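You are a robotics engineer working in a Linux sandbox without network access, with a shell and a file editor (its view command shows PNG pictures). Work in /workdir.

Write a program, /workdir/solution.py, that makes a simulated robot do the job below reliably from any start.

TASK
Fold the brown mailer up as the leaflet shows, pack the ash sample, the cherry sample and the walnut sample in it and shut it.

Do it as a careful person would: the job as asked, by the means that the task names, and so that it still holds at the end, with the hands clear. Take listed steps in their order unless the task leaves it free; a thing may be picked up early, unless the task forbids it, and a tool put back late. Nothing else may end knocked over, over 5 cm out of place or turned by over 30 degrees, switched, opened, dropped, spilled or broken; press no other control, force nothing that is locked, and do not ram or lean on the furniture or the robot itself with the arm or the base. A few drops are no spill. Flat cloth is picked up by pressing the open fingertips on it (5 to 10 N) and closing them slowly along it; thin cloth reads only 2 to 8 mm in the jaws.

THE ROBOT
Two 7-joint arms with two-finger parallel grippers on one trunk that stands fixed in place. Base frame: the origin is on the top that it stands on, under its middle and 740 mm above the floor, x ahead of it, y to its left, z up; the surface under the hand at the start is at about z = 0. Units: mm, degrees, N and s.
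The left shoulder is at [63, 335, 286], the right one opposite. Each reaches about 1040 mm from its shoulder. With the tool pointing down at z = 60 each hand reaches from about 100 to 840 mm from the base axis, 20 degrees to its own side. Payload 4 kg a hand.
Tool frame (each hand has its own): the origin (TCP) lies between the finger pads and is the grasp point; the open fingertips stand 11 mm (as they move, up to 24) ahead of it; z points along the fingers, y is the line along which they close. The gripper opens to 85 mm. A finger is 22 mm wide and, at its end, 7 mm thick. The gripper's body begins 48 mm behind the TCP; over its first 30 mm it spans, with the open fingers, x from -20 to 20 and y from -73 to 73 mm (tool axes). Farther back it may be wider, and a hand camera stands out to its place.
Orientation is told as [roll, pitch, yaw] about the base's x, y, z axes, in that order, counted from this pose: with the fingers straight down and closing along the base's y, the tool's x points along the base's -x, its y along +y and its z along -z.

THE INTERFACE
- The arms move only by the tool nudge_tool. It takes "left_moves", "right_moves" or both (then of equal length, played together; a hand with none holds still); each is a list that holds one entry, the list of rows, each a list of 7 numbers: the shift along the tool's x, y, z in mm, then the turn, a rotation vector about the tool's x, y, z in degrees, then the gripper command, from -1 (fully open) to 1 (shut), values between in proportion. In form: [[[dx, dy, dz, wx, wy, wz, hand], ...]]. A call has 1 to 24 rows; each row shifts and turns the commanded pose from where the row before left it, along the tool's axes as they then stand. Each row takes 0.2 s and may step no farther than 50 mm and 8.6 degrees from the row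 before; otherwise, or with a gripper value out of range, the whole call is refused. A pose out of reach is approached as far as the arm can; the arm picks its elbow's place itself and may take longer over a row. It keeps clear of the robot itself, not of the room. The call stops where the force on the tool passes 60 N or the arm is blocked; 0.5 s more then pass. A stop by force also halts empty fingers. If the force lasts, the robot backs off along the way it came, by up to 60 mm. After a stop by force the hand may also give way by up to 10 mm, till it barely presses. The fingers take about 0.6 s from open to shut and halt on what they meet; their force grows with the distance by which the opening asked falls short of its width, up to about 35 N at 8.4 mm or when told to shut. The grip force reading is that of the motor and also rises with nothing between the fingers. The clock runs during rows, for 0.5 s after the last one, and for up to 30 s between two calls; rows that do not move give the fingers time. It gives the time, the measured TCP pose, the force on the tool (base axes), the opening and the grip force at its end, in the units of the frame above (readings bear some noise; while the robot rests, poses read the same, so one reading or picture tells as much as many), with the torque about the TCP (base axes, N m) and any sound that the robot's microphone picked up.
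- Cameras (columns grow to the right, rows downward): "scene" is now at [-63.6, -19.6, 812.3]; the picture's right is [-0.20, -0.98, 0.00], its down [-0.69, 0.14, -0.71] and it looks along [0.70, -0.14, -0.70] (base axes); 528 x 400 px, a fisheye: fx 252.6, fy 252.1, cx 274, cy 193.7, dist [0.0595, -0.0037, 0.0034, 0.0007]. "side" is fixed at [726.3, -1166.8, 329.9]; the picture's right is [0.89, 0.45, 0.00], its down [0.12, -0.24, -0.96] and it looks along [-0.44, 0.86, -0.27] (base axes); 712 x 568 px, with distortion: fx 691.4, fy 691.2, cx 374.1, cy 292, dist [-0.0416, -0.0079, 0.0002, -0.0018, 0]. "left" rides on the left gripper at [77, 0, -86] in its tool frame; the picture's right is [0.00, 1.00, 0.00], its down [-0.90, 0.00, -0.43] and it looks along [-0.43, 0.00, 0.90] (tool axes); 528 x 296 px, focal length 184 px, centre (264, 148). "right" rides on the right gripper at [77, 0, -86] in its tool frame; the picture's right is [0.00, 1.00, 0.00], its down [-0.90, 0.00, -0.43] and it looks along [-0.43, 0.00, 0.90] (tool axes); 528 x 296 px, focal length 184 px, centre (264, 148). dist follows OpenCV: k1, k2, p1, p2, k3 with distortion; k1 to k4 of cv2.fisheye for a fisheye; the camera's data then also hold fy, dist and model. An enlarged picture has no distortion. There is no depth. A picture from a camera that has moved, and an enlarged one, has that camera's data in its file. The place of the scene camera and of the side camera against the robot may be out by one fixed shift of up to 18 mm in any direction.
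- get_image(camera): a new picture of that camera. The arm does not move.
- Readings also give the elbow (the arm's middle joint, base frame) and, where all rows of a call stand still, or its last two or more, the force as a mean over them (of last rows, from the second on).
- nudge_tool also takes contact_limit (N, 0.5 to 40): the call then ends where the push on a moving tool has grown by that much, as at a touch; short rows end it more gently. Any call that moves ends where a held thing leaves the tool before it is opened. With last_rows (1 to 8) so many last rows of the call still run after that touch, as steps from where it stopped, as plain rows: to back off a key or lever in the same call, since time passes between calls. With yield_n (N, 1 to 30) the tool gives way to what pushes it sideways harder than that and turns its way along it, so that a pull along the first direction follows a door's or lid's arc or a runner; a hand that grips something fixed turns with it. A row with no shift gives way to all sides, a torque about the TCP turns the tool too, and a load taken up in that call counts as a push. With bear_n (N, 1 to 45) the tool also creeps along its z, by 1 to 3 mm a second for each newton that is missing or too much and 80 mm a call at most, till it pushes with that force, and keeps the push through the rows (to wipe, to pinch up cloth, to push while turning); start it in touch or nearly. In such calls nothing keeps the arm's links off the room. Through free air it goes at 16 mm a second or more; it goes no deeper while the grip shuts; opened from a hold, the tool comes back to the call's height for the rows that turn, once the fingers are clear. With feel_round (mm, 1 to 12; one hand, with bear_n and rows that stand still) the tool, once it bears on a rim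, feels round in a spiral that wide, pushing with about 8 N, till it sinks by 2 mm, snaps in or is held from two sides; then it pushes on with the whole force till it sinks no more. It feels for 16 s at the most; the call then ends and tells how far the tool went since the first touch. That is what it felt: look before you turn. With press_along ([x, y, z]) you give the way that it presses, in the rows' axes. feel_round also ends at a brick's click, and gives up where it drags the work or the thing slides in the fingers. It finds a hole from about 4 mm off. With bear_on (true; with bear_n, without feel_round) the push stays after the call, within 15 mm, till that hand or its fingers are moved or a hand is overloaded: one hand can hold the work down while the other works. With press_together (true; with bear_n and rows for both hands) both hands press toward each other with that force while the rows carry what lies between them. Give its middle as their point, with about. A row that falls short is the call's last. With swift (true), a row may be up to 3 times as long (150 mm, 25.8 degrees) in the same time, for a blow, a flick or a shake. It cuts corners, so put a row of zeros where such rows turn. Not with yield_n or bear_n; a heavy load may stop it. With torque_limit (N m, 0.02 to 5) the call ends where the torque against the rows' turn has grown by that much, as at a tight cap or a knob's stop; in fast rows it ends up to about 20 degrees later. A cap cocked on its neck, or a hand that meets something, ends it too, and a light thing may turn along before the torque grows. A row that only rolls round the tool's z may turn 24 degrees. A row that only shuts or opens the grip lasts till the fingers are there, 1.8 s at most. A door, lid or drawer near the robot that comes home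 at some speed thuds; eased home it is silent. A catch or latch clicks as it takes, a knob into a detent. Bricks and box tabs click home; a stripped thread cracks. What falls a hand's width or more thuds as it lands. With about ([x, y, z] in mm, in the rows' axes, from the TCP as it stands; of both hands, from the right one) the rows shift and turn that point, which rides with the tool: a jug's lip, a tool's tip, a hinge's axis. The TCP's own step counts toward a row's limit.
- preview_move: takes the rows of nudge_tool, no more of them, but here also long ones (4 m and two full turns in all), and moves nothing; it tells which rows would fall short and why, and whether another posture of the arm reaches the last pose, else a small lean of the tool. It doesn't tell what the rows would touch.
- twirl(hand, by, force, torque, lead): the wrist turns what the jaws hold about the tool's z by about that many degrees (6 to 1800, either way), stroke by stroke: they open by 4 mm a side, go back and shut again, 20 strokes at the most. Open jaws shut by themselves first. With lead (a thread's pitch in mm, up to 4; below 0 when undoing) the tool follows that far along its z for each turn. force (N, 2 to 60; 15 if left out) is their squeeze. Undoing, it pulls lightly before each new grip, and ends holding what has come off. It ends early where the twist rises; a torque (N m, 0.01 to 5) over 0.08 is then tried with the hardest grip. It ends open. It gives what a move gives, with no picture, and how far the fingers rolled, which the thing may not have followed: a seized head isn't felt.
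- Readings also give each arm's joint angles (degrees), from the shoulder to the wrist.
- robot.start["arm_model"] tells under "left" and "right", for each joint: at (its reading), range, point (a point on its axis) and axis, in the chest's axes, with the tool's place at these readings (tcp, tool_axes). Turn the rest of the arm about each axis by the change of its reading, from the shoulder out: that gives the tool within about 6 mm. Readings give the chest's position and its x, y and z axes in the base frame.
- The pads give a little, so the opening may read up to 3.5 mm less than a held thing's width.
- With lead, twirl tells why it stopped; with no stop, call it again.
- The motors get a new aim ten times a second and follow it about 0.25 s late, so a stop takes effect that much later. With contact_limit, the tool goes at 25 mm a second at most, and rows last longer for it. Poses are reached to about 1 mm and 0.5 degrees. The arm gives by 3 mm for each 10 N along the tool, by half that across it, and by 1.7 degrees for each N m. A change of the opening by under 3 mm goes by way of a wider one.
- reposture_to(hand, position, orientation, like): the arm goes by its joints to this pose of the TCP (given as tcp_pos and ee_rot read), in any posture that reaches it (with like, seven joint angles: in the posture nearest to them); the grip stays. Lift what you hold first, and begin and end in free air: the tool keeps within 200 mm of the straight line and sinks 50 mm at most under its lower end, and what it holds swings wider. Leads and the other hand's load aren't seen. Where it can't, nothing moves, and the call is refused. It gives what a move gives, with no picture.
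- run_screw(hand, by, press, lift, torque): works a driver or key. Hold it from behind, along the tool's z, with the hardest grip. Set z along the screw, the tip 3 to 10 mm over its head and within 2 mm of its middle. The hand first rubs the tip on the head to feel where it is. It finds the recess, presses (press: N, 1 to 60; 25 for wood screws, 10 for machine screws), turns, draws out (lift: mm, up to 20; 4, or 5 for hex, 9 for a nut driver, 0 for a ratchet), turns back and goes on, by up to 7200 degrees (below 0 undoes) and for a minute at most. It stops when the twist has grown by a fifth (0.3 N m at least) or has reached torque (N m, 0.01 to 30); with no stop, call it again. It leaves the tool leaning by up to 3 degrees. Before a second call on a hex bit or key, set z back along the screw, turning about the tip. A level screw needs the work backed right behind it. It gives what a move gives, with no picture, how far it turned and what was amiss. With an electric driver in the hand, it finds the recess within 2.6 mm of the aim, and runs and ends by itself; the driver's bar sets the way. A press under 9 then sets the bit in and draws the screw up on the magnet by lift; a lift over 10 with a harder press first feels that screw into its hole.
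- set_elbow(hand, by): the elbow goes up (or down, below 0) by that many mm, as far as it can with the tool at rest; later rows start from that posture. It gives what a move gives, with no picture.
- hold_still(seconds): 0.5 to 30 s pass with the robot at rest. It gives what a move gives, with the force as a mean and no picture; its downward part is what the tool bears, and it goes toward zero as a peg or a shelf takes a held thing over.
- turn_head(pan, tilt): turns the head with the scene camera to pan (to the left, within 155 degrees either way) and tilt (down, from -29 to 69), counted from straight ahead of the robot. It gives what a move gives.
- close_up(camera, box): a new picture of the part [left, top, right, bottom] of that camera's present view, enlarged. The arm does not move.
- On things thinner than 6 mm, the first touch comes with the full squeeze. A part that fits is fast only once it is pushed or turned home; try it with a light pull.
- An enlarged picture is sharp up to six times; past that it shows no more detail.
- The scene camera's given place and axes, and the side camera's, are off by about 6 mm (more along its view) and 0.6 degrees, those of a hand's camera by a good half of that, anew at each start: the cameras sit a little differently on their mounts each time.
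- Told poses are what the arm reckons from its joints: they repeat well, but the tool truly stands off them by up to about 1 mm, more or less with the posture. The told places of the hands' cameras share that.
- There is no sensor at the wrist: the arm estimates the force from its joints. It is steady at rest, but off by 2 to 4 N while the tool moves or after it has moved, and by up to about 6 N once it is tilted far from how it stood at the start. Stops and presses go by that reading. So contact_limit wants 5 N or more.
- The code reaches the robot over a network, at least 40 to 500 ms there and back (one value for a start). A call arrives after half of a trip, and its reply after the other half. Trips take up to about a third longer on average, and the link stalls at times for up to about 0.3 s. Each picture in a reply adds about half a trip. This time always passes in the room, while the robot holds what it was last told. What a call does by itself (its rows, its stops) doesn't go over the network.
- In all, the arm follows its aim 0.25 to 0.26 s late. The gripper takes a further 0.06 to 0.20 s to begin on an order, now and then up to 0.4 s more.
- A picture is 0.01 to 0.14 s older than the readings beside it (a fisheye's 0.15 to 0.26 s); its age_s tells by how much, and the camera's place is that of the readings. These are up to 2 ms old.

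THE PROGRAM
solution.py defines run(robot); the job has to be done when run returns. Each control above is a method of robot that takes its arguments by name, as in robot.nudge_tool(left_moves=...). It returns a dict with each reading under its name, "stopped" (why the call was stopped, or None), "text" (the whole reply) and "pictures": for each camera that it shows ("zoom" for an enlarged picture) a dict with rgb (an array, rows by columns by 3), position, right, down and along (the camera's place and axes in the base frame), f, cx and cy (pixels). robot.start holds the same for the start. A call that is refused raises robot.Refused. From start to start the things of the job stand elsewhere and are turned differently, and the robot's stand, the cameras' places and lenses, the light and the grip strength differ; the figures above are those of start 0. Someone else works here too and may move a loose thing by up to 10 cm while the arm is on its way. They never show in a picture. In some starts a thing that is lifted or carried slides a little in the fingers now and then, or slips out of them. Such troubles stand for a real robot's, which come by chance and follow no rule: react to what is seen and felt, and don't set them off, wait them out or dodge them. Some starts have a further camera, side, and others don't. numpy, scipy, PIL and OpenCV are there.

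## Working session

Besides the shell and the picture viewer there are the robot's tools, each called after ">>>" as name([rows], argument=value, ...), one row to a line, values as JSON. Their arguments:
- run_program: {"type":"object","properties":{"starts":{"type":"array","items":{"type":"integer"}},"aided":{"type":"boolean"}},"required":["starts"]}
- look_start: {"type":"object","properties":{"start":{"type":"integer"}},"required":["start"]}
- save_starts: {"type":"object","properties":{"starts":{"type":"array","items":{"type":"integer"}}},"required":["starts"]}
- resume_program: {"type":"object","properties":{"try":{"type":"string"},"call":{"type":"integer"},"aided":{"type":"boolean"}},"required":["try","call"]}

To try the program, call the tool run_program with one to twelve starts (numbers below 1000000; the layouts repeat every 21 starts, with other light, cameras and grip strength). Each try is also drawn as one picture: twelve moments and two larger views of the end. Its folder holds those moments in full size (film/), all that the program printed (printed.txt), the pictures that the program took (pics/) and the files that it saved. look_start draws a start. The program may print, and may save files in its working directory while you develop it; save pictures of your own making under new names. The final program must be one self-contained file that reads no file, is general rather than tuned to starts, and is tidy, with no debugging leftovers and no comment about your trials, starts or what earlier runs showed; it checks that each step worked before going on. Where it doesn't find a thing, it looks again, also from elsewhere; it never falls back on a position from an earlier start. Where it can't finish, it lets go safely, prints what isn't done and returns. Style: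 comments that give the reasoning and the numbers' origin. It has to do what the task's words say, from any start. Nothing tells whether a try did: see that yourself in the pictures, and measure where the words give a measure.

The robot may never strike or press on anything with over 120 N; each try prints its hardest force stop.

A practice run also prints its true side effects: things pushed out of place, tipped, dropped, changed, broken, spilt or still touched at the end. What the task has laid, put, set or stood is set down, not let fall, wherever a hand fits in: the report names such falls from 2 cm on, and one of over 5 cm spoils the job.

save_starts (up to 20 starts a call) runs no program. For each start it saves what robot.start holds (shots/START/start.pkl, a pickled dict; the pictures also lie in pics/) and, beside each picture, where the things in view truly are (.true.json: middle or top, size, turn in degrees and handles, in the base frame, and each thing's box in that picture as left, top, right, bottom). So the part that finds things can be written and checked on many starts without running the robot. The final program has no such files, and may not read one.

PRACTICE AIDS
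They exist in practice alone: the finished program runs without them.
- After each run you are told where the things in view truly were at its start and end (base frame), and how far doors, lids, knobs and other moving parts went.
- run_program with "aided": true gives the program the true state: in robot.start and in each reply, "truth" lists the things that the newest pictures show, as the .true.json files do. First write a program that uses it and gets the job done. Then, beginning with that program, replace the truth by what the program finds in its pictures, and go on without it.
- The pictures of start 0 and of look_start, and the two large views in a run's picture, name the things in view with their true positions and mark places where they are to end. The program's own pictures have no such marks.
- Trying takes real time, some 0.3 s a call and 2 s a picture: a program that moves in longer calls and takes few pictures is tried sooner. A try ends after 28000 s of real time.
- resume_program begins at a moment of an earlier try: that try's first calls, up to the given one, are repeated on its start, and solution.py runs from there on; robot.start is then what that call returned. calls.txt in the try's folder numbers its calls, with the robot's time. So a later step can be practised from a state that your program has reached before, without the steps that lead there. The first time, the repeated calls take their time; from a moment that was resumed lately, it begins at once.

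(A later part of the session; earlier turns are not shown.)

```bash
cd /workdir && cat dev/k_job.py dev/y_stub.py dev/z_dev.py dev/h_model.py
```

```text
# ---------------------------------------------------------------- the job

STATION2 = Frame(st(22, 557), 119)
PACK_STATION = Frame(st(45, 480), 119)
PL = 230
WING_STATION = Frame(st(-35, 535), 42)
STATION3 = Frame(st(30, 620), 90)
SIDE = ("outer", "top", "inner")


def overlook(rig):
    rig.move({h: [(rig.aim[h][0] * [1, 1, 0] + max(rig.aim[h][0][2], 300) * UP, rig.aim[h][1], 85)] for h in HANDS})
    for h, p in (("right", st(0, 600)), ("left", st(100, 280))):
        rig.posture(h, p + 320 * UP, tool(toward(CAMERA_SIDE)))


def hover(rig, eyes, name):
    S = eyes.samples[name]
    p, R = gripping(S(0, 0, 8), camera_side_for(S))
    rig.move({"right": [(p + 150 * UP, R, 85)]})
    return eyes.sample(name)


def gap(frame, half, points):
    """Distance from a rectangle on the table to the nearest of the points."""
    return np.linalg.norm(np.maximum(abs(frame.local(points)[:, :2]) - half, 0), axis=1).min()


SAMPLE_RIM = densely(SAMPLE, 12)


def in_the_work(S):
    """Whether a sample lies where the mailer or the hands come down to the table at the stations."""
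    rim = S.out(SAMPLE_RIM)
    return (rim @ ALONG < np.interp(rim @ BACK, (-175, -155, -35, -15), (610, 650, 660, 770))).any()


def parking_plan(samples, swept, table_end):
    def crowded(A, B):    # 14 by 50: the open fingers
        return min(gap(P, half, Q.out(SAMPLE_RIM)) for P, Q in ((A, B), (B, A)) for half in ((55, 34), (14, 50))) == 0

    spots = [Frame(st(back, along), yaw) for back in range(-230, 170, 10) for along in np.arange(table_end - 48, 630, -10) for yaw in (-45, 45)]
    spots = [S for S in spots if not in_the_work(S) and np.linalg.norm((S.c - SHOULDER["right"])[:2]) < 680
             and (S.out(SAMPLE) @ BACK).min() > -255]
    dear = np.array([15 * max(25 - gap(S, (45, 24), swept), 0) + 3 * max(S.c @ ALONG + 80 - table_end, 0) for S in spots])
    for pull in (0, 10):    # the nearest places, or, on a short table, packed into its front corner
        places, plan = dict(samples), {}
        for name in sorted(samples, key=lambda n: samples[n].c @ (BACK - ALONG)):
            if in_the_work(samples[name]) or gap(samples[name], (45, 24), swept) < 20:
                cost = dear + [np.linalg.norm(S.c - samples[name].c) + pull * S.c @ (BACK - ALONG) for S in spots]
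                plan[name] = next((spots[i] for i in cost.argsort() if not any(crowded(spots[i], places[n]) for n in places if n != name)), None)
                places[name] = plan[name] or samples[name]
        if all(plan.values()):
            return plan
    raise Trouble("there is no room to lay the samples aside")


def park(rig, eyes, swept):
    for name, spot in parking_plan(eyes.samples, swept, eyes.end).items():
        S = hover(rig, eyes, name)
        pick(rig, S, 11, 26)
        put_down(rig, spot.c, camera_side_for(spot), 11, 26)
        rig.by("right", 150 * UP)
        eyes.samples[name] = spot
        eyes.sample(name)


def steer(rig, eyes, route):
    for _ in range(8):
        B = eyes.B
        if np.linalg.norm(B.c - STATION.c) < 12 and abs(wrap(B.yaw - STATION.yaw)) < 4:
            return
        cage, poses = route.strokes(B)[0]
        stroke(rig, cage, poses)
        eyes.mailer("stroke", poses[-1])


def fold_side(rig, eyes, hand, side, between):
    ear(rig, hand, eyes.B, side, 1)
    eyes.mailer("ear")
    ear(rig, hand, eyes.B, side, -1)
    between(eyes.B)
    side_wall(rig, hand, eyes.mailer("ears"), side)
    lock_side(rig, hand, eyes.mailer("rolled"), side)
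    rig.grip(hand, 0)
    eyes.mailer("locked")


def pack(rig, eyes):
    for name, u, depth in (("ash", 54, 11), ("cherry", -54, 11), ("walnut", 0, 8)):
        S = hover(rig, eyes, name)
        pick(rig, S, depth, 115)
        B = eyes.B
        rig.to("right", B(-240, 0, rig.aim["right"][0][2]), tool(toward(-10)))
        p, R = gripping(B(np.sign(u) * 26, 5, 19 - depth), -B.V)
        rig.move({"right": [(p + 105 * UP, R)]}, step=30)
        B = eyes.mailer("over")
        put_down(rig, B(np.sign(u) * 26, 5, 3), -B.V, depth, 105)
        if u:
            push_aside(rig, B, np.sign(u), 26, abs(u))
        rig.move({"right": [(rig.aim["right"][0] + 110 * UP, R), (B(0, 0, 170), R, 85)]})
        eyes.mailer("packed")
        rig.to("right", B(-240, 0, 170), tool(toward(-10)))


def do(rig, eyes):
    overlook(rig)
    eyes.mailer("first")
    rig.to("right", st(-60, 640) + 330 * UP, tool(toward(-110)))
    eyes.mailer("second")
    rig.to("right", st(-20, 820) + 300 * UP, tool(toward(-45)))
    eyes.mailer("third")
    eyes.find_samples()
    route = Route(225)
    swept = np.vstack([pose.out(np.c_[densely(OUTLINE, 30), densely(OUTLINE, 30)[:, 0] * 0]) for _, poses in route.strokes(eyes.B) for pose in poses])
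    park(rig, eyes, swept)
    overlook(rig)
    eyes.mailer("parked")
    steer(rig, eyes, Route(225, [S.c for S in eyes.samples.values()]))
    overlook(rig)
    B = eyes.mailer("station")

    rig.move({"right": [(B(-75, 120, 110), tool(-B.U), 0)]})
    front_wall(rig, B)
    B = eyes.mailer("front")
    back_wall(rig, B)
    B = eyes.mailer("back")

    lift_off(rig, "left", 25)
    hold_down(rig, "left", B(65, -5, 3), tool(-B.V, -B.V, 8), 22)
    rig.to("right", B(-260, 200, 80))
    eyes.mailer("held")
    fold_side(rig, eyes, "right", -1, lambda B: None)

    B = eyes.B
    rig.move({"left": [(B(-30, -110, 170), rig.aim["left"][1]), (B(150, -110, 200), tool(-B.V))]})
    rig.expect(list(PANELS)) #dev
    slide(rig, "right", B, STATION2)
    rig.expect(box=STATION2) #dev
    leave_wall(rig, "right")
    B = eyes.mailer("station2", STATION2)
    rig.expect() #dev
    rig.to("right", B(-70, 0, 135), tool(-B.U))
    hold_down(rig, "right", B(-55, 0, 3), tool(-B.U), 95)
    rig.posture("left", B(230, 40, 130), tool(B.U, B.U, 40))
    eyes.mailer("held2")
    fold_side(rig, eyes, "left", 1, lambda B: rig.to("left", B(240, -10, 110), tool(-B.V, B.U, 6)))
    B = eyes.B
    rig.to("right", B(-170, 0, 200), tool(-B.V))
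    rig.expect(list(PANELS)) #dev
    slide(rig, "left", B, PACK_STATION)
    rig.expect(box=PACK_STATION) #dev
    B = PACK_STATION
    leave_wall(rig, "left")
    rig.expect() #dev
    rig.to("left", B(PL, -40, 170), tool(-B.V))
    eyes.mailer("open", B)

    pack(rig, eyes)

    B = eyes.B
    rig.to("right", STATION2(-200, 100, 280), tool(-B.U, B.V, 20))
    rig.to("left", B(130, -60, 170))
    take_wall(rig, "left", B, 1)
    B = eyes.mailer("taken")
    rig.expect(list(PANELS)) #dev
    slide(rig, "left", B, STATION2)
    rig.expect(box=STATION2) #dev
    start_wing(rig, "right", eyes.mailer("slid", STATION2), -1, eyes.lid(-44))
    wing(rig, "right", eyes.mailer("started"), -1, eyes.lid(-44), 0)
    B = eyes.mailer("wing")
    leave_wall(rig, "left")
    rig.to("left", B(200, -40, 200), tool(-B.V))
    rig.to("right", B(-190, -40, 170), tool(-B.V))
    take_wall(rig, "right", eyes.mailer("loose"), -1)
    B = eyes.mailer("taken2")
    rig.expect(list(PANELS)) #dev
    slide(rig, "right", B, WING_STATION)
    rig.expect(box=WING_STATION) #dev
    rig.expect() #dev
    B = WING_STATION
    rig.posture("left", B(160, 130, 290), tool(B.U, B.U + B.V, 20), 10)
    start_wing(rig, "left", eyes.mailer("wingstation", B), 1, eyes.lid(-10))
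    B = wing(rig, "left", eyes.mailer("started2"), 1, eyes.lid(-10), 1)
    rig.by("left", 60 * UP)
    B = eyes.mailer("wing2", B)
    rig.expect(list(PANELS)) #dev
    slide(rig, "right", B, STATION3)
    rig.expect(box=STATION3) #dev
    rig.expect() #dev
    leave_wall(rig, "right")

    B = eyes.mailer("station3", STATION3)
    rig.move({"right": [(B(-130, -60, 330), tool(-B.V)), (B(-60, 30, 340), tool(-B.U))]})
    rig.posture("left", B(200, -18, 180), tool(-B.V, B.U, 35), 10)
    anchor(rig, "left", eyes.mailer("before"), 1)
    bend_tuck(rig, "right", eyes.mailer("anchored"), eyes.lid(-10), eyes.tuck(26))
    shut_lid(rig, "right", eyes.mailer("tuck"), eyes.lid(-22))
    lift_off(rig, "left", 120, unit(UP + B.U))
    rig.call("hold_still", seconds=5)
    eyes.mailer("end")


import pickle, os
class Stub(Eyes):
    def __init__(s,rig): super().__init__(rig); s.k=0; s.mock=type(rig.robot).__name__=='Mock'; s.all=[]
    def dump(s,tag):
        b=s.rig; s.k+=1
        if not s.mock: pickle.dump(dict(pics=b.kept[:],truth=dict(b.truth),fresh=b.fresh),open(f'v{s.k:02d}_{tag}.pkl','wb'))
        b.kept.clear()
    def mailer(s,tag,guess=None):
        b=s.rig
        if guess is not None: b.expect(box=guess)
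        G=guess or s.B
        if G is None: t=b.truth['brown mailer']; G=Frame(t['centre'],t['yaw'])
        flat=tag in('first','second','third','parked','stroke','station','front')
        P=G.out(np.c_[OUTLINE,OUTLINE[:,0]*0]) if flat else G.out([(u,v,z) for u in(-150,150) for v,z in((-80,0),(80,0),(190,200))]+([(u,0,0) for u in(-245,245)] if not getattr(s,'sides',0) else []))
        if tag=='open': s.sides=1
        if not s.mock:
            V=[s.view('left'),s.view('right'),s.view('scene',P,45)]
            if tag in('second','third'): s.all.append(V[1])
            if tag in('packed','end','over'): s.view('right',G.out([(u,v,z) for u in(-105,105) for v in(-65,65) for z in(0,70)]),15)
        s.dump(tag)
        b.B=G; b.say(tag,q=tag in('held','locked','held2','taken','wing2','anchored')); b.angles(tag); s.B=b.truebox()
        if tag in('packed','end'): print('   samples',[(s.B.local(b.truth[n+' sample']['centre']).round().tolist(),round(wrap(b.truth[n+' sample']['yaw']-s.B.yaw))) for n in s.samples])
        return s.B
    def find_samples(s):
        s.samples={n:Frame(s.rig.truth[n+' sample']['centre'],s.rig.truth[n+' sample']['yaw']) for n in WOODS}
        s.end=float(os.environ.get('END',955)) if s.mock else s.table_end(s.all); print('table end',s.end)
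        if not s.mock:
            for n in WOODS: s.view('right',s.samples[n].c[None],90)
            s.dump('samples')
    def sample(s,n):
        if not s.mock:
            s.view('right',s.samples[n].c[None],150); s.dump('sample_'+n); t=s.rig.truth[n+' sample']
            d=np.linalg.norm(s.samples[n].c[:2]-t['centre'][:2]); print('   sample',n,'off %.1f'%d,round(s.samples[n].c@BACK),round(s.samples[n].c@ALONG))
            s.samples[n]=Frame(t['centre'],t['yaw'])
        else: print('sample',n,round(s.samples[n].c@BACK),round(s.samples[n].c@ALONG),s.samples[n].yaw)
        return s.samples[n]
    def ang(s,n,d): return d if s.mock else s.rig.truth['brown mailer '+n]['now']
    def lid(s,d): return s.ang('back wall',85)+s.ang('lid',d)
    def tuck(s,d): return s.ang('tuck flap',d)
def main(b):
    b.look=lambda *a,**k:None
    do(b,Stub(b))
import os, traceback, builtins
from PIL import Image
def variant():
    for k in range(100):
        try: os.close(os.open(f'/tmp/var_{RUNID}_{k}',os.O_CREAT|os.O_EXCL)); return k
        except FileExistsError: pass
def print(*a):
    with open('log.txt','a') as f: f.write(' '.join(str(x) for x in a)+'\n')
def dproject(cam,P):
    d=np.asarray(P,float)-np.array(cam['position'])
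    x=d@np.array(cam['right']); y=d@np.array(cam['down']); z=d@np.array(cam['along'])
    a,b=x/z,y/z
    if cam.get('model')=='fisheye':
        r=np.hypot(x,y)+1e-9; th=np.arctan2(r,z); k=cam['dist']
        td=th*(1+k[0]*th**2+k[1]*th**4+k[2]*th**6+k[3]*th**8)
        a,b=x/r*td,y/r*td
    return cam['cx']+cam['f']*a,cam['cy']+cam.get('fy',cam['f'])*b
class Dev(Rig):
    def __init__(s,robot):
        s.truth={}; s.n=0; s.cams={}; s.B=None; s.ncall=0
        super().__init__(robot); s.note(robot.start)
    def note(s,r):
        if r.get('truth'): s.fresh=[t['name'] for t in r['truth']]
        for t in (r.get('truth') or []): s.truth[t['name']]=t
    def call(s,control,**a):
        r=super().call(control,**a); s.note(r); s.ncall+=1
        if r.get('stopped') or 'out of reach' in r['text']: print('   STOP',control,r['text'][:260].replace('\n',' '))
        for l in r['text'].split('\n'):
            if any(w in l.lower() for w in('click','thud','sound','crack','hear')): print('   SOUND',l[:150])
        return r
    kept=[]
    def keep(s,camera,p):
        if type(s.robot).__name__!='Mock': s.kept.append(dict(camera=camera,pic={k:v for k,v in p.items() if k!='rgb'},png=cv2.imencode('.png',p['rgb'])[1].tobytes(),now={k:v for k,v in s.now.items() if k not in('pictures','truth')}))
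    def say(s,tag,hands=HANDS,q=False):
        f=lambda v:' '.join(f'{x:.1f}' for x in v)
        B=s.B or Frame((0,0),0)
        print(tag,f"#{s.ncall} t{s.now['clock']:.0f}",' | '.join(f"{h[0]} {f(B.local(s.pose(h)[0]))} F {f(s.force(h)@B.M)} w{s.width(h):.0f}"+(f" q{np.round(s.now[h+'_joint angles']).astype(int).tolist()}" if q else '') for h in hands))
    def save(s,c,tag):
        s.n+=1
        im=c['rgb'].copy(); cv2.putText(im,tag,(4,16),0,.55,(255,255,0),2)
        Image.fromarray(im).save(f's{s.n:02d}_{tag}.png')
        import pickle; pickle.dump(dict(cam={k:v for k,v in c.items() if k!='rgb'},poses={h:(*s.pose(h),s.width(h)) for h in HANDS},truth=dict(s.truth)),open(f's{s.n:02d}_{tag}.pkl','wb'))
    def pic(s,cam,tag=None):
        c=s.call('get_image',camera=cam)['pictures'][cam]
        if tag: s.save(c,tag)
        return c
    def look(s,tag,at=(0,0,60),half=260,cam='side'):
        if cam not in s.cams: s.cams[cam]=s.robot.start.get('pictures',{}).get(cam) or s.pic(cam)
        c=s.cams[cam]; P=s.B(*at)
        u,v=dproject(c,P); k=c['f']*half/np.linalg.norm(P-c['position'])
        H,W=c['rgb'].shape[:2]
        box=[int(max(0,u-k)),int(max(0,v-k*H/W)),int(min(W,u+k)),int(min(H,v+k*H/W))]
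        z=s.call('close_up',camera=cam,box=box)['pictures']['zoom']
        s.save(z,tag); s.angles(tag)
    def angles(s,tag=''):
        if 'brown mailer' not in s.truth: return
        ab=lambda n:''.join(w[0].upper() if w in('left','right') else w[:3] for w in n.split()[2:] if w not in('wall','flap'))
        m=s.truth['brown mailer']; d=s.B.local(vec(*m['centre']))
        print('  >',tag,' '.join(f"{ab(n)}={t['now']:.0f}"+('' if n in s.fresh else '?') for n,t in s.truth.items() if 'now' in t and abs(t['now'])>1.5),f"| box {d[0]:.0f} {d[1]:.0f} {d[2]:.0f} yaw {wrap(m['yaw']-s.B.yaw):.0f} tilt {m['tilt']}")
    def expect(s,skip=(),**a):
        if 'box' in a:
            s.B=a['box']
            if type(s.robot).__name__=='Mock': s.robot.setbox(a['box'])
        elif type(s.robot).__name__=='Mock': s.robot.expect(skip,a)
    def truebox(s,expect=None):
        if expect is not None:
            s.B=expect
            if type(s.robot).__name__=='Mock': s.robot.setbox(expect)
            s.look('box')
        t=s.truth['brown mailer']; s.B=Frame(t['centre'],t['yaw']); return s.B
def run(robot):
    try: main(Dev(robot))
    except Exception: print(traceback.format_exc()[-900:])
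np.set_printoptions(precision=1,suppress=True)
def panels():
    """{name: (parent, a point on its crease, the crease's axis, outline)}, all as they lie in the blank."""
    def band(half, near, far):
        return [(-half, near), (half, near), (half, far), (-half, far)]

    X, Y = vec(1, 0, 0), vec(0, 1, 0)
    tree = {"base": (None, (0, 0), X, band(103, -61.5, 61.5)),
            "front": ("base", (0, -61.5), -X, band(100, -61.5, -129.5)),
            "back": ("base", (0, 61.5), X, band(100, 61.5, 130.8)),
            "lid": ("back", (0, 130.8), X, band(91.3, 130.8, 250.4)),
            "tuck": ("lid", (0, 250.4), X, [(-89, 250.4), (89, 250.4), (89, 295), (84, 306), (72, 311.5),
                                            (-72, 311.5), (-84, 306), (-89, 295)])}
    ear = vec((100, 63.5), (153, 63.5), (157, 67), (157, 112), (133, 125), (100, 127.5))
    for side in (1, -1):
        for name, parent, outline in (
                ("front ear", "front", ear * [1, -1]), ("back ear", "back", ear),
                ("wing", "lid", [(91.3, 132), (110, 137), (125, 149), (140, 167), (152, 185), (152, 223), (91.3, 245)]),
                ("outer", "base", [(103, -62), (172.2, -62), (172.2, 62), (103, 62)]),
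                ("top", ("outer", side), [(172.2, -62), (179.4, -59), (179.4, 59), (172.2, 62)]),
                ("inner", ("top", side), [(179.4, -59), (245, -55), (245, 55), (179.4, 59)])):
            outline = np.multiply(outline, [side, 1])
            tree[name, side] = (parent, outline[0], -side * Y, outline)
    return {name: (parent, vec(*point, 1.5), axis, np.array([(*p, 1.5) for p in outline]))
            for name, (parent, point, axis, outline) in tree.items()}


PANELS = panels()


def folded(frame, angles):
    """{name: (R, t)} that take each panel from the blank to its place in the room."""
    places = {None: (frame.M, frame.c)}
    for name, (parent, point, axis, _) in PANELS.items():
        (R, t), bend = places[parent], turn(axis, angles.get(name, 0))
        places[name] = (R @ bend, t + R @ (point - bend @ point))
    del places[None]
    return places
```

```bash
cd /workdir && cat dev/i_shut.py dev/j_see.py
```

```text
# ---------------------------------------------------------------- packing and shutting

def gripping(P, camera_side, opening=48):
    """The upright pose that has the fingertips at P while they stand at that opening."""
    return P + ahead(opening) * UP, tool(camera_side)


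def camera_side_for(sample):
    return max((sample.U, -sample.U), key=lambda d: d @ toward(-30))


def pick(rig, sample, depth, lift):
    p, R = gripping(sample(0, 0, 16 - depth), camera_side_for(sample))
    rig.move({"right": [(p + 25 * UP, R, 70)]})
    rig.to("right", p, step=10)
    rig.grip("right", 0)
    rig.say('gripped', ['right']) #dev
    rig.by("right", lift * UP, step=25)


def put_down(rig, place, camera_side, depth, lift):
    p, R = gripping(place + (16 - depth) * UP, camera_side)
    rig.move({"right": [(p + lift * UP, R), (p + 14 * UP, R)]}, step=30)
    rig.to("right", p, step=4)
    rig.say('down', ['right']) #dev
    rig.to("right", p, opening=53, rest=3)


def push_aside(rig, B, side, start, goal):
    R = rig.aim["right"][1]

    def tips(u, z):
        return tips_at(B(side * u, 5, z), R)

    rig.move({"right": [(rig.aim["right"][0] + 24 * UP, R), tips(start - 36, 32), tips(start - 36, 32), tips(start - 36, 12.5)]}, step=12)
    rig.move({"right": [tips(goal - 24 - 6.7, 12.5), tips(goal - 36, 14)]}, step=6)


def anchor(rig, hand, B, side):
    """Holds the box by pressing on the outer corner of a side wall's ridge, clear of the lid."""
    out = side * B.U
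    R = tool(-B.V, out, 35)
    p = B(side * 104, -18, 72) - TIP * R[:, 2]
    rig.move({hand: [(p + 50 * out + 60 * UP, R, 0), (p - 12 * R[:, 2], R)]})
    rig.to(hand, p, step=4)
    rig.call("nudge_tool", **{hand + "_moves": [[[0, 0, 0, 0, 0, 0, 1]] * 4]},
             bear_n=25, bear_on=True, press_along=(R.T @ -unit(UP + out / 5)).tolist())
    rig.say('anchor', [hand]) #dev


def by_the_wall(B, side, opening):
    """The pose that pinches a side wall near the front, leant away from the lid."""
    R = tool(-B.V, -B.V, 17)
    return B(side * 99.4, -28, 44) - ahead(16) * R[:, 2], R, opening


def take_wall(rig, hand, B, side):
    p, R, w = by_the_wall(B, side, 40)
    rig.move({hand: [(p - 70 * R[:, 2], R, w), (p, R)]}, step=25)
    rig.grip(hand, 0)
    rig.say('wall', [hand]) #dev


def leave_wall(rig, hand):
    rig.grip(hand, 34)
    rig.by(hand, -85 * rig.aim[hand][1][:, 2])


def lid_crease(B):
    return Crease(B(0, 67.5, 70.5), B.V)


def twist(rig, hand, at, path):
    """Pinches a flap and turns it through the path; `at` gives the pose for (depth, *a path's entry)."""
    rig.move({hand: [(*at(-45, *path[0]), 60), at(-10, *path[0]), at(30, *path[0])]}, step=30)
    rig.grip(hand, 0)
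    rig.say('pinched', [hand]); rig.look('pinched', at=(0, 100, 130), half=200) #dev
    for a, b in zip(path, path[1:]):
        rig.move({hand: [at(30, *angles) for angles in np.linspace(a, b, 8)[1:]]}, step=20, rest=4)
        rig.say('twisted', [hand]); rig.look('twisted', at=(0, 100, 130), half=200) #dev
    rig.grip(hand, 45)
    rig.move({hand: [at(-25, *path[-1])]})


def start_wing(rig, hand, B, side, lid):
    crease = lid_crease(B)
    rig.expect([('wing', side)]) #dev

    def at(depth, lid, bend):
        up, wing = crease.way(lid), side * B.U * cos(bend) + crease.way(lid + 90) * sin(bend)
        x, z = wing * cos(24) - up * sin(24), -up * cos(24) - wing * sin(24)
        return crease.point + side * 91.3 * B.U + 98 * up + 44 * wing + (depth - TIP) * z, np.column_stack([x, np.cross(z, x), z])

    twist(rig, hand, at, [(lid, 0), (min(lid, 56), 100), (min(lid, 56), 62)])


def wing(rig, hand, B, side, lid, share):
    holder = HANDS[hand == "left"]
    grip, axes = B.local(rig.aim[holder][0]), B.M.T @ rig.aim[holder][1]
    lk = lambda t: (rig.say(t), rig.look(t, at=(side * 60, 70, 130), half=170)) #dev
    rig.expect([('wing', side)]) #dev

    def frame(slant):
        yaw = B.yaw + side * share * (slant - 40)
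        return Frame(B(side * 91.3, 67.5) - turn(UP, yaw) @ vec(side * 91.3, 67.5, 0), yaw)

    def at(lid, bend, slant):
        F = frame(slant)
        out, crease = side * F.U, lid_crease(F)
        across = out * cos(slant) - F.V * sin(slant)
        way = out * sin(slant) + F.V * cos(slant)
        R = tool(way, way, 42)
        aside, forward = 45 * vec(cos(bend), sin(bend)) + 1.5 * vec(sin(bend), -cos(bend))
        opening = (forward + 1.5) / sin(slant)
        behind = crease.point + 70 * crease.way(lid) - 1.5 * crease.way(lid + 90) + (91.3 + aside - opening * cos(slant)) * out
        return behind + opening / 2 * across - R @ vec(-10, 0, ahead(opening)), R, opening

    def play(steps, **options):
        ways = {hand: [at(*step) for step in steps]}
        if share:
            ways[holder] = [(frame(step[2]).out(grip), frame(step[2]).M @ axes) for step in steps]
        rig.move(ways, **options)
        rig.expect(box=frame(steps[-1][2])) #dev

    first, out = at(lid - 14, 48, 40), side * B.U
    rig.move({hand: [(first[0] + 85 * out + 90 * UP, *first[1:]), (first[0] + 70 * out, *first[1:]), first]})
    lk('under') #dev
    rig.expect([('wing', side), 'lid', 'tuck']) #dev
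    play([(a, 48, 40) for a in np.linspace(lid - 14, 90, 6)[1:]], step=16)
    lk('up') #dev
    rig.expect([('wing', side), 'lid'], angles={'lid': 5}) #dev
    roll = [(90, bend, slant) for bend, slant in ((65, 45), (78, 50), (90, 55), (105, 62), (120, 70), (137, 79), (153, 88))]
    play(roll, step=10, swing=4)
    lk('rolled') #dev
    rig.call("hold_still", seconds=9)
    play(roll[-2:1:-1] + [(90, 72, 47), (70, 65, 45), (50, 55, 45)], step=14, swing=5)
    rig.expect(angles={'lid': -10, ('wing', side): 90}) #dev
    rig.by(hand, 90 * side * frame(45).U + 20 * UP)
    lk('free') #dev
    return frame(45)


def bend_tuck(rig, hand, B, lid, tuck):
    crease = lid_crease(B)
    rig.expect(['tuck', 'lid', ('wing', 1), ('wing', -1)]) #dev

    def at(depth, lid, tuck):
        return (crease.point - 15 * B.U + 119.6 * crease.way(lid) + (61 - depth + TIP) * crease.way(lid + tuck),
                tool(-B.U, -B.V, lid + tuck - 90))

    twist(rig, hand, at, [(lid, tuck), (30, 102), (55, 58)])
    rig.expect(angles={'tuck': 56}) #dev


def shut_lid(rig, hand, B, lid):
    crease = Crease(lid_crease(B).point - 15 * B.U, B.V)
    lk = lambda t: (rig.say(t, [hand]), rig.look(t, at=(0, 20, 100), half=170)) #dev
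    rig.expect(['tuck', 'lid', ('wing', 1), ('wing', -1)]) #dev

    def behind(lid, radius):
        return crease.point + radius * crease.way(lid) - 1.5 * crease.way(lid + 90)

    def on_tuck(lid, tuck):
        return crease.point + 119.6 * crease.way(lid) + 44 * crease.way(lid + tuck) - 1.5 * crease.way(lid + tuck + 90)

    def push(lid, tuck, opening=85):
        return pad_at(on_tuck(lid, tuck), -B.V, -B.U, 0, opening)

    def span(lid, front):
        across = behind(lid, 62) - front
        return pad_at(front, -B.V, -B.U, np.degrees(np.arctan2(across[2], across @ B.V)), np.linalg.norm(across))

    first = push(lid - 14, 53)
    rig.move({hand: [(rig.aim[hand][0] + 20 * UP, *first[1:]), (first[0] + 80 * UP, *first[1:]), first]})
    lk('behind') #dev
    rig.move({hand: [push(a, np.interp(a, (60, 120), (53, 64))) for a in np.linspace(lid - 14, 120, 8)[1:]]}, step=22)
    lk('forward') #dev
    rig.move({hand: [push(129, 76), push(136, 90, 80), span(142, on_tuck(142, 102))]}, step=7, swing=3)
    lk('curled') #dev
    rig.move({hand: [span(149, on_tuck(149, 104))]}, step=4, swing=3)
    lk('entering') #dev
    rig.move({hand: [span(157, on_tuck(157, 100))]}, step=4, swing=3)
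    lk('entered') #dev
    rig.move({hand: [span(a, B(-15, -58, 77)) for a in (164, 170)]}, step=4, swing=3)
    lk('in') #dev
    rig.move({hand: [pad_at(behind(a, 62), B.V, -B.U, lean, 85) for a, lean in ((170, -4), (182, 2))]}, step=4, swing=3)
    lk('pressed') #dev
    rig.call("hold_still", seconds=9)
    rig.by(hand, 30 * UP, step=10)
    rig.by(hand, 100 * UP)
    lk('shut') #dev


# ---------------------------------------------------------------- seeing

# Colours are told against the grey table, which cancels a camera's cast and gain:
# log(red / green), log(green / blue) and log brightness, read off pictures of the things.
TINTS = {"table": (0, 0, 0), "card": (.19, .28, -.25), "ash": (.10, .20, .24), "cherry": (.61, .36, -.45),
         "walnut": (.36, .20, -.89), "floor": (.27, -.03, -.2), "black": (0, 0, -1.4)}
WOODS = ("ash", "cherry", "walnut")
TINT_SPREAD = vec(.06, .05, .35)    # shadows change the brightness, hardly the hue


def robot_spheres(rig):
    """(x, y, z, radius) of spheres that cover both arms, to know what they hide."""
    spheres = []
    for hand in HANDS:
        (p, R), y, tip = rig.pose(hand), rig.width(hand) / 2, ahead(np.clip(rig.width(hand), 0, 85))
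        parts = [(0, side * far, z, r) for side in (1, -1) for far, z, r in
                 ((y + 5, tip - 8, 16), (y + 7, tip - 28, 17), (y + 20, tip - 50, 22), (y / 2 + 25, -65, 26))]
        parts += [(0, 0, z, 50) for z in range(-95, -300, -35)] + [(66, 0, -90, 32), (56, 0, -168, 48)]
        spheres += [(*p + R @ part[:3], part[3]) for part in parts]
        chain = [SHOULDER[hand] * [1, 1, 0], SHOULDER[hand], vec(*rig.now[hand + "_elbow"]), p - WRIST_TO_TCP * R[:, 2]]
        spheres += [(*c, 64) for a, b in zip(chain, chain[1:]) for c in np.linspace(a, b, 10)]
    return np.array(spheres)


class View:
    """A picture without distortion. `fix` mends the camera's told place: a shift (mm) and a
    turn (degrees), both in the axes of its mount."""

    def __init__(self, picture, camera, mount, spheres, fixes):
        self.camera, self.mount, self.fixes = camera, mount, fixes
        self.told = vec(*picture["position"]), np.array([picture[k] for k in ("right", "down", "along")])
        self.f, self.middle = picture["f"], vec(picture["cx"] - .5, picture["cy"] - .5)
        logs = np.log(cv2.GaussianBlur(picture["rgb"].astype(np.float32), (0, 0), .7) + 4)
        self.size = logs.shape[1::-1]

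        position, axes = self.place()
        pixels = np.dstack(np.meshgrid(*[np.arange(1.5, n, 4) for n in self.size]))
        rays = np.dstack([(pixels - self.middle) / self.f, np.ones(pixels.shape[:2])]) @ axes
        rays /= np.linalg.norm(rays, axis=2, keepdims=True)
        to = spheres[:, :3] - position
        beyond = (to ** 2).sum(1) - spheres[:, 3] ** 2
        seen = ~(rays @ to[beyond > 0].T > np.sqrt(beyond[beyond > 0])).any(2)
        self.seen = cv2.resize(seen.astype(np.float32), self.size, interpolation=cv2.INTER_NEAREST)

        # Of all that shows where the table must be, the table is the least warm in hue.
        ground = position - rays * position[2] / np.minimum(rays[..., 2:], -.01)
        near = cv2.resize(logs, seen.shape[::-1], interpolation=cv2.INTER_AREA)
        near = near[seen & (abs(ground @ BACK) < 230) & (abs(ground @ ALONG - 420) < 420) & (near.mean(2) > np.median(near) - .6)]
        self.usable = len(near) > 100
        if self.usable:
            warmth = near[:, 0] - near[:, 2]
            logs -= np.median(near[warmth < np.percentile(warmth, 8) + .14], axis=0)
        self.tint = np.dstack([logs[..., 0] - logs[..., 1], logs[..., 1] - logs[..., 2], logs.mean(2)])
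        self.fields = {}

    def place(self, fix=None):
        fix = self.fixes[self.camera] if fix is None else fix
        return self.told[0] + self.mount @ fix[:3], self.told[1] @ Rotation.from_rotvec(self.mount @ fix[3:], degrees=True).as_matrix().T

    def pixels(self, P, fix=None):
        position, axes = self.place(fix)
        d = (P - position) @ axes.T
        return self.middle + self.f * d[..., :2] / np.maximum(d[..., 2:], 5)

    def field(self, stuff):
        """From -1 to 1: how much each pixel looks like that stuff."""
        if stuff not in self.fields:
            if stuff == "card":    # yellowness alone: it holds in shadow, and the pink floor has none
                share = np.clip((.3 * self.tint[..., 0] + self.tint[..., 1]) / .3, 0, 1)
            else:
                odds = {k: np.exp(-np.linalg.norm((self.tint - tint) / TINT_SPREAD, axis=2)) for k, tint in TINTS.items()}
                share = odds[stuff] / sum(odds.values())
            if stuff in WOODS:
                share = cv2.morphologyEx(share, cv2.MORPH_OPEN, np.ones((3, 3)))
                filled = np.zeros(share.shape, np.uint8)    # the white label is part of the sample
                for blob in cv2.findContours((share > .5).astype(np.uint8), cv2.RETR_EXTERNAL, cv2.CHAIN_APPROX_SIMPLE)[0]:
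                    hull = cv2.convexHull(blob)
                    if cv2.contourArea(blob) > .45 * cv2.contourArea(hull):
                        cv2.fillConvexPoly(filled, hull, 1)
                share = np.maximum(share, cv2.blur(filled.astype(np.float32), (3, 3)))
            self.fields[stuff] = (2 * share - 1).astype(np.float32)
        return self.fields[stuff]

    def read(self, image, pixels):
        return cv2.remap(image, pixels.astype(np.float32), None, cv2.INTER_LINEAR, borderValue=0)

    def evidence(self, stuff, P):
        """The field at a grid of points; 0 where they can't be seen."""
        return self.read(self.field(stuff) * self.seen, self.pixels(P))


def silhouette(slabs, to_pixels, size):
    """A slab is (R, t, the outline of its middle plane, half its thickness)."""
    mask = np.zeros(size[::-1], np.uint8)
    for R, t, outline, half in slabs:
        for z in (-half, 0, half):
            corners = np.clip(to_pixels(t + (outline + z * UP) @ R.T), -2000, 2000)
            cv2.fillPoly(mask, [np.round(corners * 8).astype(np.int32)], 1, shift=3)
    return mask


def search(views, stuff, shape, middle, reach, yaws, size, z, grid):
    """The frame within reach at which the shape best fills the stuff, seen from above on the
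    plane z, and the share of the evidence that agrees. `size` bounds the shape's radius."""
    n, m = int(size / grid) + 4, int(reach / grid)
    steps = grid * np.arange(-n - m, n + m + 1)
    P = np.dstack([*np.meshgrid(middle[0] + steps, middle[1] + steps), np.full((len(steps),) * 2, z)])
    maps, best = [view.evidence(stuff, P) for view in views], (-np.inf,)
    for yaw in yaws:
        slabs, score, forms = shape(Frame(middle, yaw)), 0, []
        for view, evidence in zip(views, maps):
            C = view.place()[0]
            mask = silhouette(slabs, lambda Q: n + (C + (Q - C) * (z - C[2]) / np.minimum(Q[:, 2:] - C[2], -20) - middle)[:, :2] / grid, (2 * n + 1,) * 2)
            forms.append(2 * mask.astype(np.float32) - cv2.dilate(mask, np.ones((7, 7))))    # with a rim that counts against
            score = score + cv2.matchTemplate(evidence, forms[-1], cv2.TM_CCORR)
        j, i = np.unravel_index(score.argmax(), score.shape)
        if score[j, i] > best[0]:
            most = sum((abs(form) * (evidence[j:j + 2 * n + 1, i:i + 2 * n + 1] != 0)).sum() for form, evidence in zip(forms, maps))
            best = score[j, i], Frame(middle[:2] + grid * vec(i - m, j - m), yaw), score[j, i] / max(most, abs(forms[0]).sum() / 3)
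    return best[1:]


def rim(slabs):
    """Points along all the slabs' edges: (slab, point, the edge's outward normal) in the slab's own axes."""
    parts = []
    for k, (_, _, outline, _) in enumerate(slabs):
        ahead_of = np.roll(outline, -1, 0)
        sense = np.sign(np.cross(outline, ahead_of)[:, 2].sum())
        for a, b in zip(outline, ahead_of):
            count = int(np.linalg.norm(b - a) / 7)
            parts += [(k, *a + (b - a) * (i + .5) / count, *sense * unit(np.cross(b - a, UP))) for i in range(count)]
    parts = np.array(parts)
    return parts[:, 0].astype(int), parts[:, 1:4], parts[:, 4:]


def edges(view, stuff, slabs, which, points, normals, span):
    """Finds where the stuff ends, up to `span` mm from the model's outline in that view.
    Returns the model's points (slab, local place), the pixels found, their normals and mm a pixel."""
    R, t, half = (np.array([slab[k] for slab in slabs])[which] for k in (0, 1, 3))

    def world(local):
        return t + np.einsum("nij,nj->ni", R, local)

    eye = np.einsum("nji,nj->ni", R, view.place()[0] - world(points))
    # Where the cut edge faces the camera, the outline runs along the slab's far face.
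    points = points - (half * np.sign(eye[:, 2]) * np.sign((eye * normals).sum(1)))[:, None] * UP
    at = view.pixels(world(points))
    along, out = (view.pixels(world(points + d)) - at for d in (np.cross(UP, normals), normals))
    across = along[:, ::-1] * [1, -1] / (np.linalg.norm(along, axis=1, keepdims=True) + 1e-9)
    across *= np.sign((across * out).sum(1))[:, None]
    scale = np.linalg.norm(eye, axis=1) / view.f
    steps = np.linspace(-1, 1, 41)[None] * (span / scale + 2.5)[:, None]
    lines = at[:, None] + steps[..., None] * across[:, None]
    inside = view.read(silhouette(slabs, view.pixels, view.size).astype(np.float32), lines)
    keep = (view.read(view.seen, lines).min(1) > .99) & ((inside * (steps > 1.8)).max(1) < .5)
    fall = sum(sign * view.read(view.field(stuff), lines - sign * 1.3 * across[:, None]) for sign in (1, -1))
    peak = (fall * np.exp(-np.linspace(-.7, .7, 41) ** 2)).argmax(1)
    rows = np.arange(len(peak))
    mass = np.clip(fall - .5 * fall[rows, peak, None], 0, None) * (abs(steps - steps[rows, peak, None]) < 2.5) + 1e-9
    offset = (mass * steps).sum(1) / mass.sum(1)
    found = keep & (fall[rows, peak] > .6) & (peak % 40 > 0)
    return (which[found], points[found], (at + offset[:, None] * across)[found], across[found], scale[found]), keep.sum()


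def fit(views, stuff, shape, start, weight, spans, fixes=lambda x, view: None):
    """Least squares of the model's outline on the edges seen. `shape` makes slabs of the numbers,
    which are believed to be `start` with the information matrix `weight`.
    Returns them, their covariance, and the share and count of outline points that agree."""
    x, outline = start.copy(), rim(shape(start))
    for span in spans:
        for view in views:
            if fixes(x, view) is not None:
                view.fixes[view.camera] = fixes(x, view)
        matches, expected = zip(*[edges(view, stuff, shape(x), *outline, span) for view in views])
        # A pixel's third, and a millimetre for the model. Neighbours err alike: 1 in 6 counts.
        noise = np.concatenate([np.hypot(m[4] / 3, 1) for m in matches])

        def misses(x):
            R, t = (np.array([slab[k] for slab in shape(x)]) for k in (0, 1))
            return np.concatenate([((view.pixels(t[k] + np.einsum("nij,nj->ni", R[k], local), fixes(x, view)) - pixels) * across).sum(1) * scale
                                   for view, (k, local, pixels, across, scale) in zip(views, matches)]) / noise

        miss = misses(x)
        slope = [(misses(x + .05 * step) - miss) / .05 for step in np.eye(len(x))]
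        # Blur makes the stuff look a little larger or smaller all round: one more unknown a view.
        owner, scale = np.repeat(range(len(views)), [len(m[0]) for m in matches]), np.concatenate([m[4] for m in matches])
        slope = np.column_stack(slope + [(owner == k) * scale / noise for k in range(len(views))])
        prior, pull = block_diag(weight, np.eye(len(views)) / .7 ** 2), np.r_[weight @ (start - x), np.zeros(len(views))]
        change = np.zeros(len(prior))
        for width in np.geomspace(span, 1 + span / 6, 5):
            trusted = slope.T / (1 + ((miss + slope @ change) / width) ** 2) ** 2 / 6
            covariance = np.linalg.inv(prior + trusted @ slope)
            change = covariance @ (pull - trusted @ miss)
        x = x + change[:len(x)]
    agree = (abs(miss + slope @ change) < 2).sum()
    return x, covariance[:len(x), :len(x)], agree / max(sum(expected), 1), agree


def mailer_slabs(frame, angles):
    return [(R, t, PANELS[name][3], 1.5) for name, (R, t) in folded(frame, angles).items()]


SAMPLE = vec((45, 24, 8), (-45, 24, 8), (-45, -24, 8), (45, -24, 8))    # 90 by 48 by 16


def sample_slabs(frame, floor=0):
    return [(frame.M, frame.c + floor * UP, SAMPLE, 8)]


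def table_grid(back, along):
    return back[:, None, None] * BACK + along[None, :, None] * ALONG


class Eyes:
    def __init__(self, rig):
        self.rig, self.B, self.angles, self.samples = rig, None, {}, {}
        self.fixes = {camera: np.zeros(6) for camera in ("scene", *HANDS)}
        rig.call("turn_head", pan=-38, tilt=55)
        self.lenses = {"scene": rig.call("get_image", camera="scene")["pictures"]["scene"],
                       **{hand: rig.robot.start["pictures"][hand] for hand in HANDS}}
        self.homes = {camera: self.mount(camera) for camera in self.lenses}

    def mount(self, camera):
        return self.rig.pose(camera) if camera in HANDS else (np.zeros(3), np.eye(3))

    def window(self, camera, points):
        """The part of the camera's picture that holds the points."""
        lens, (p0, R0), (p, R) = self.lenses[camera], self.homes[camera], self.mount(camera)
        d = (p0 + (points - p) @ R @ R0.T - lens["position"]) @ np.array([lens[k] for k in ("right", "down", "along")]).T
        slope, size = d[:, :2] / np.maximum(d[:, 2:], 1), np.array(lens["rgb"].shape[1::-1])
        if lens.get("model") == "fisheye":
            r = np.linalg.norm(slope, axis=1, keepdims=True)
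            slope *= np.arctan(r) * (1 + lens["dist"][0] * np.arctan(r) ** 2) / r
        pixels = np.clip(vec(lens["cx"], lens["cy"]) + lens["f"] * slope, 0, size)
        low, high = np.floor(pixels.min(0)), np.ceil(pixels.max(0))
        return [int(n) for n in (*low, *high)] if (high - low).min() > 24 else None

    def view(self, camera, points=None, margin=0):
        """A picture, enlarged to the points and a margin round them if they are given."""
        if points is None:
            picture = self.rig.call("get_image", camera=camera)["pictures"][camera]
        else:
            box = self.window(camera, np.vstack([points + margin * toward(a) for a in range(0, 360, 45)]))
            if box is None:
                return None
            picture = self.rig.call("close_up", camera=camera, box=box)["pictures"]["zoom"]
        self.rig.keep(camera, picture) #dev
        return View(picture, camera, self.mount(camera)[1], robot_spheres(self.rig), self.fixes)

    def table_end(self, views):
        along = np.arange(600, 1100, 4.)
        evidence = sum(view.evidence("table", table_grid(np.arange(-220, 0, 4.), along)) for view in views)
        return along[np.cumsum(np.sign(np.percentile(evidence, 75, axis=0))).argmax()]
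```

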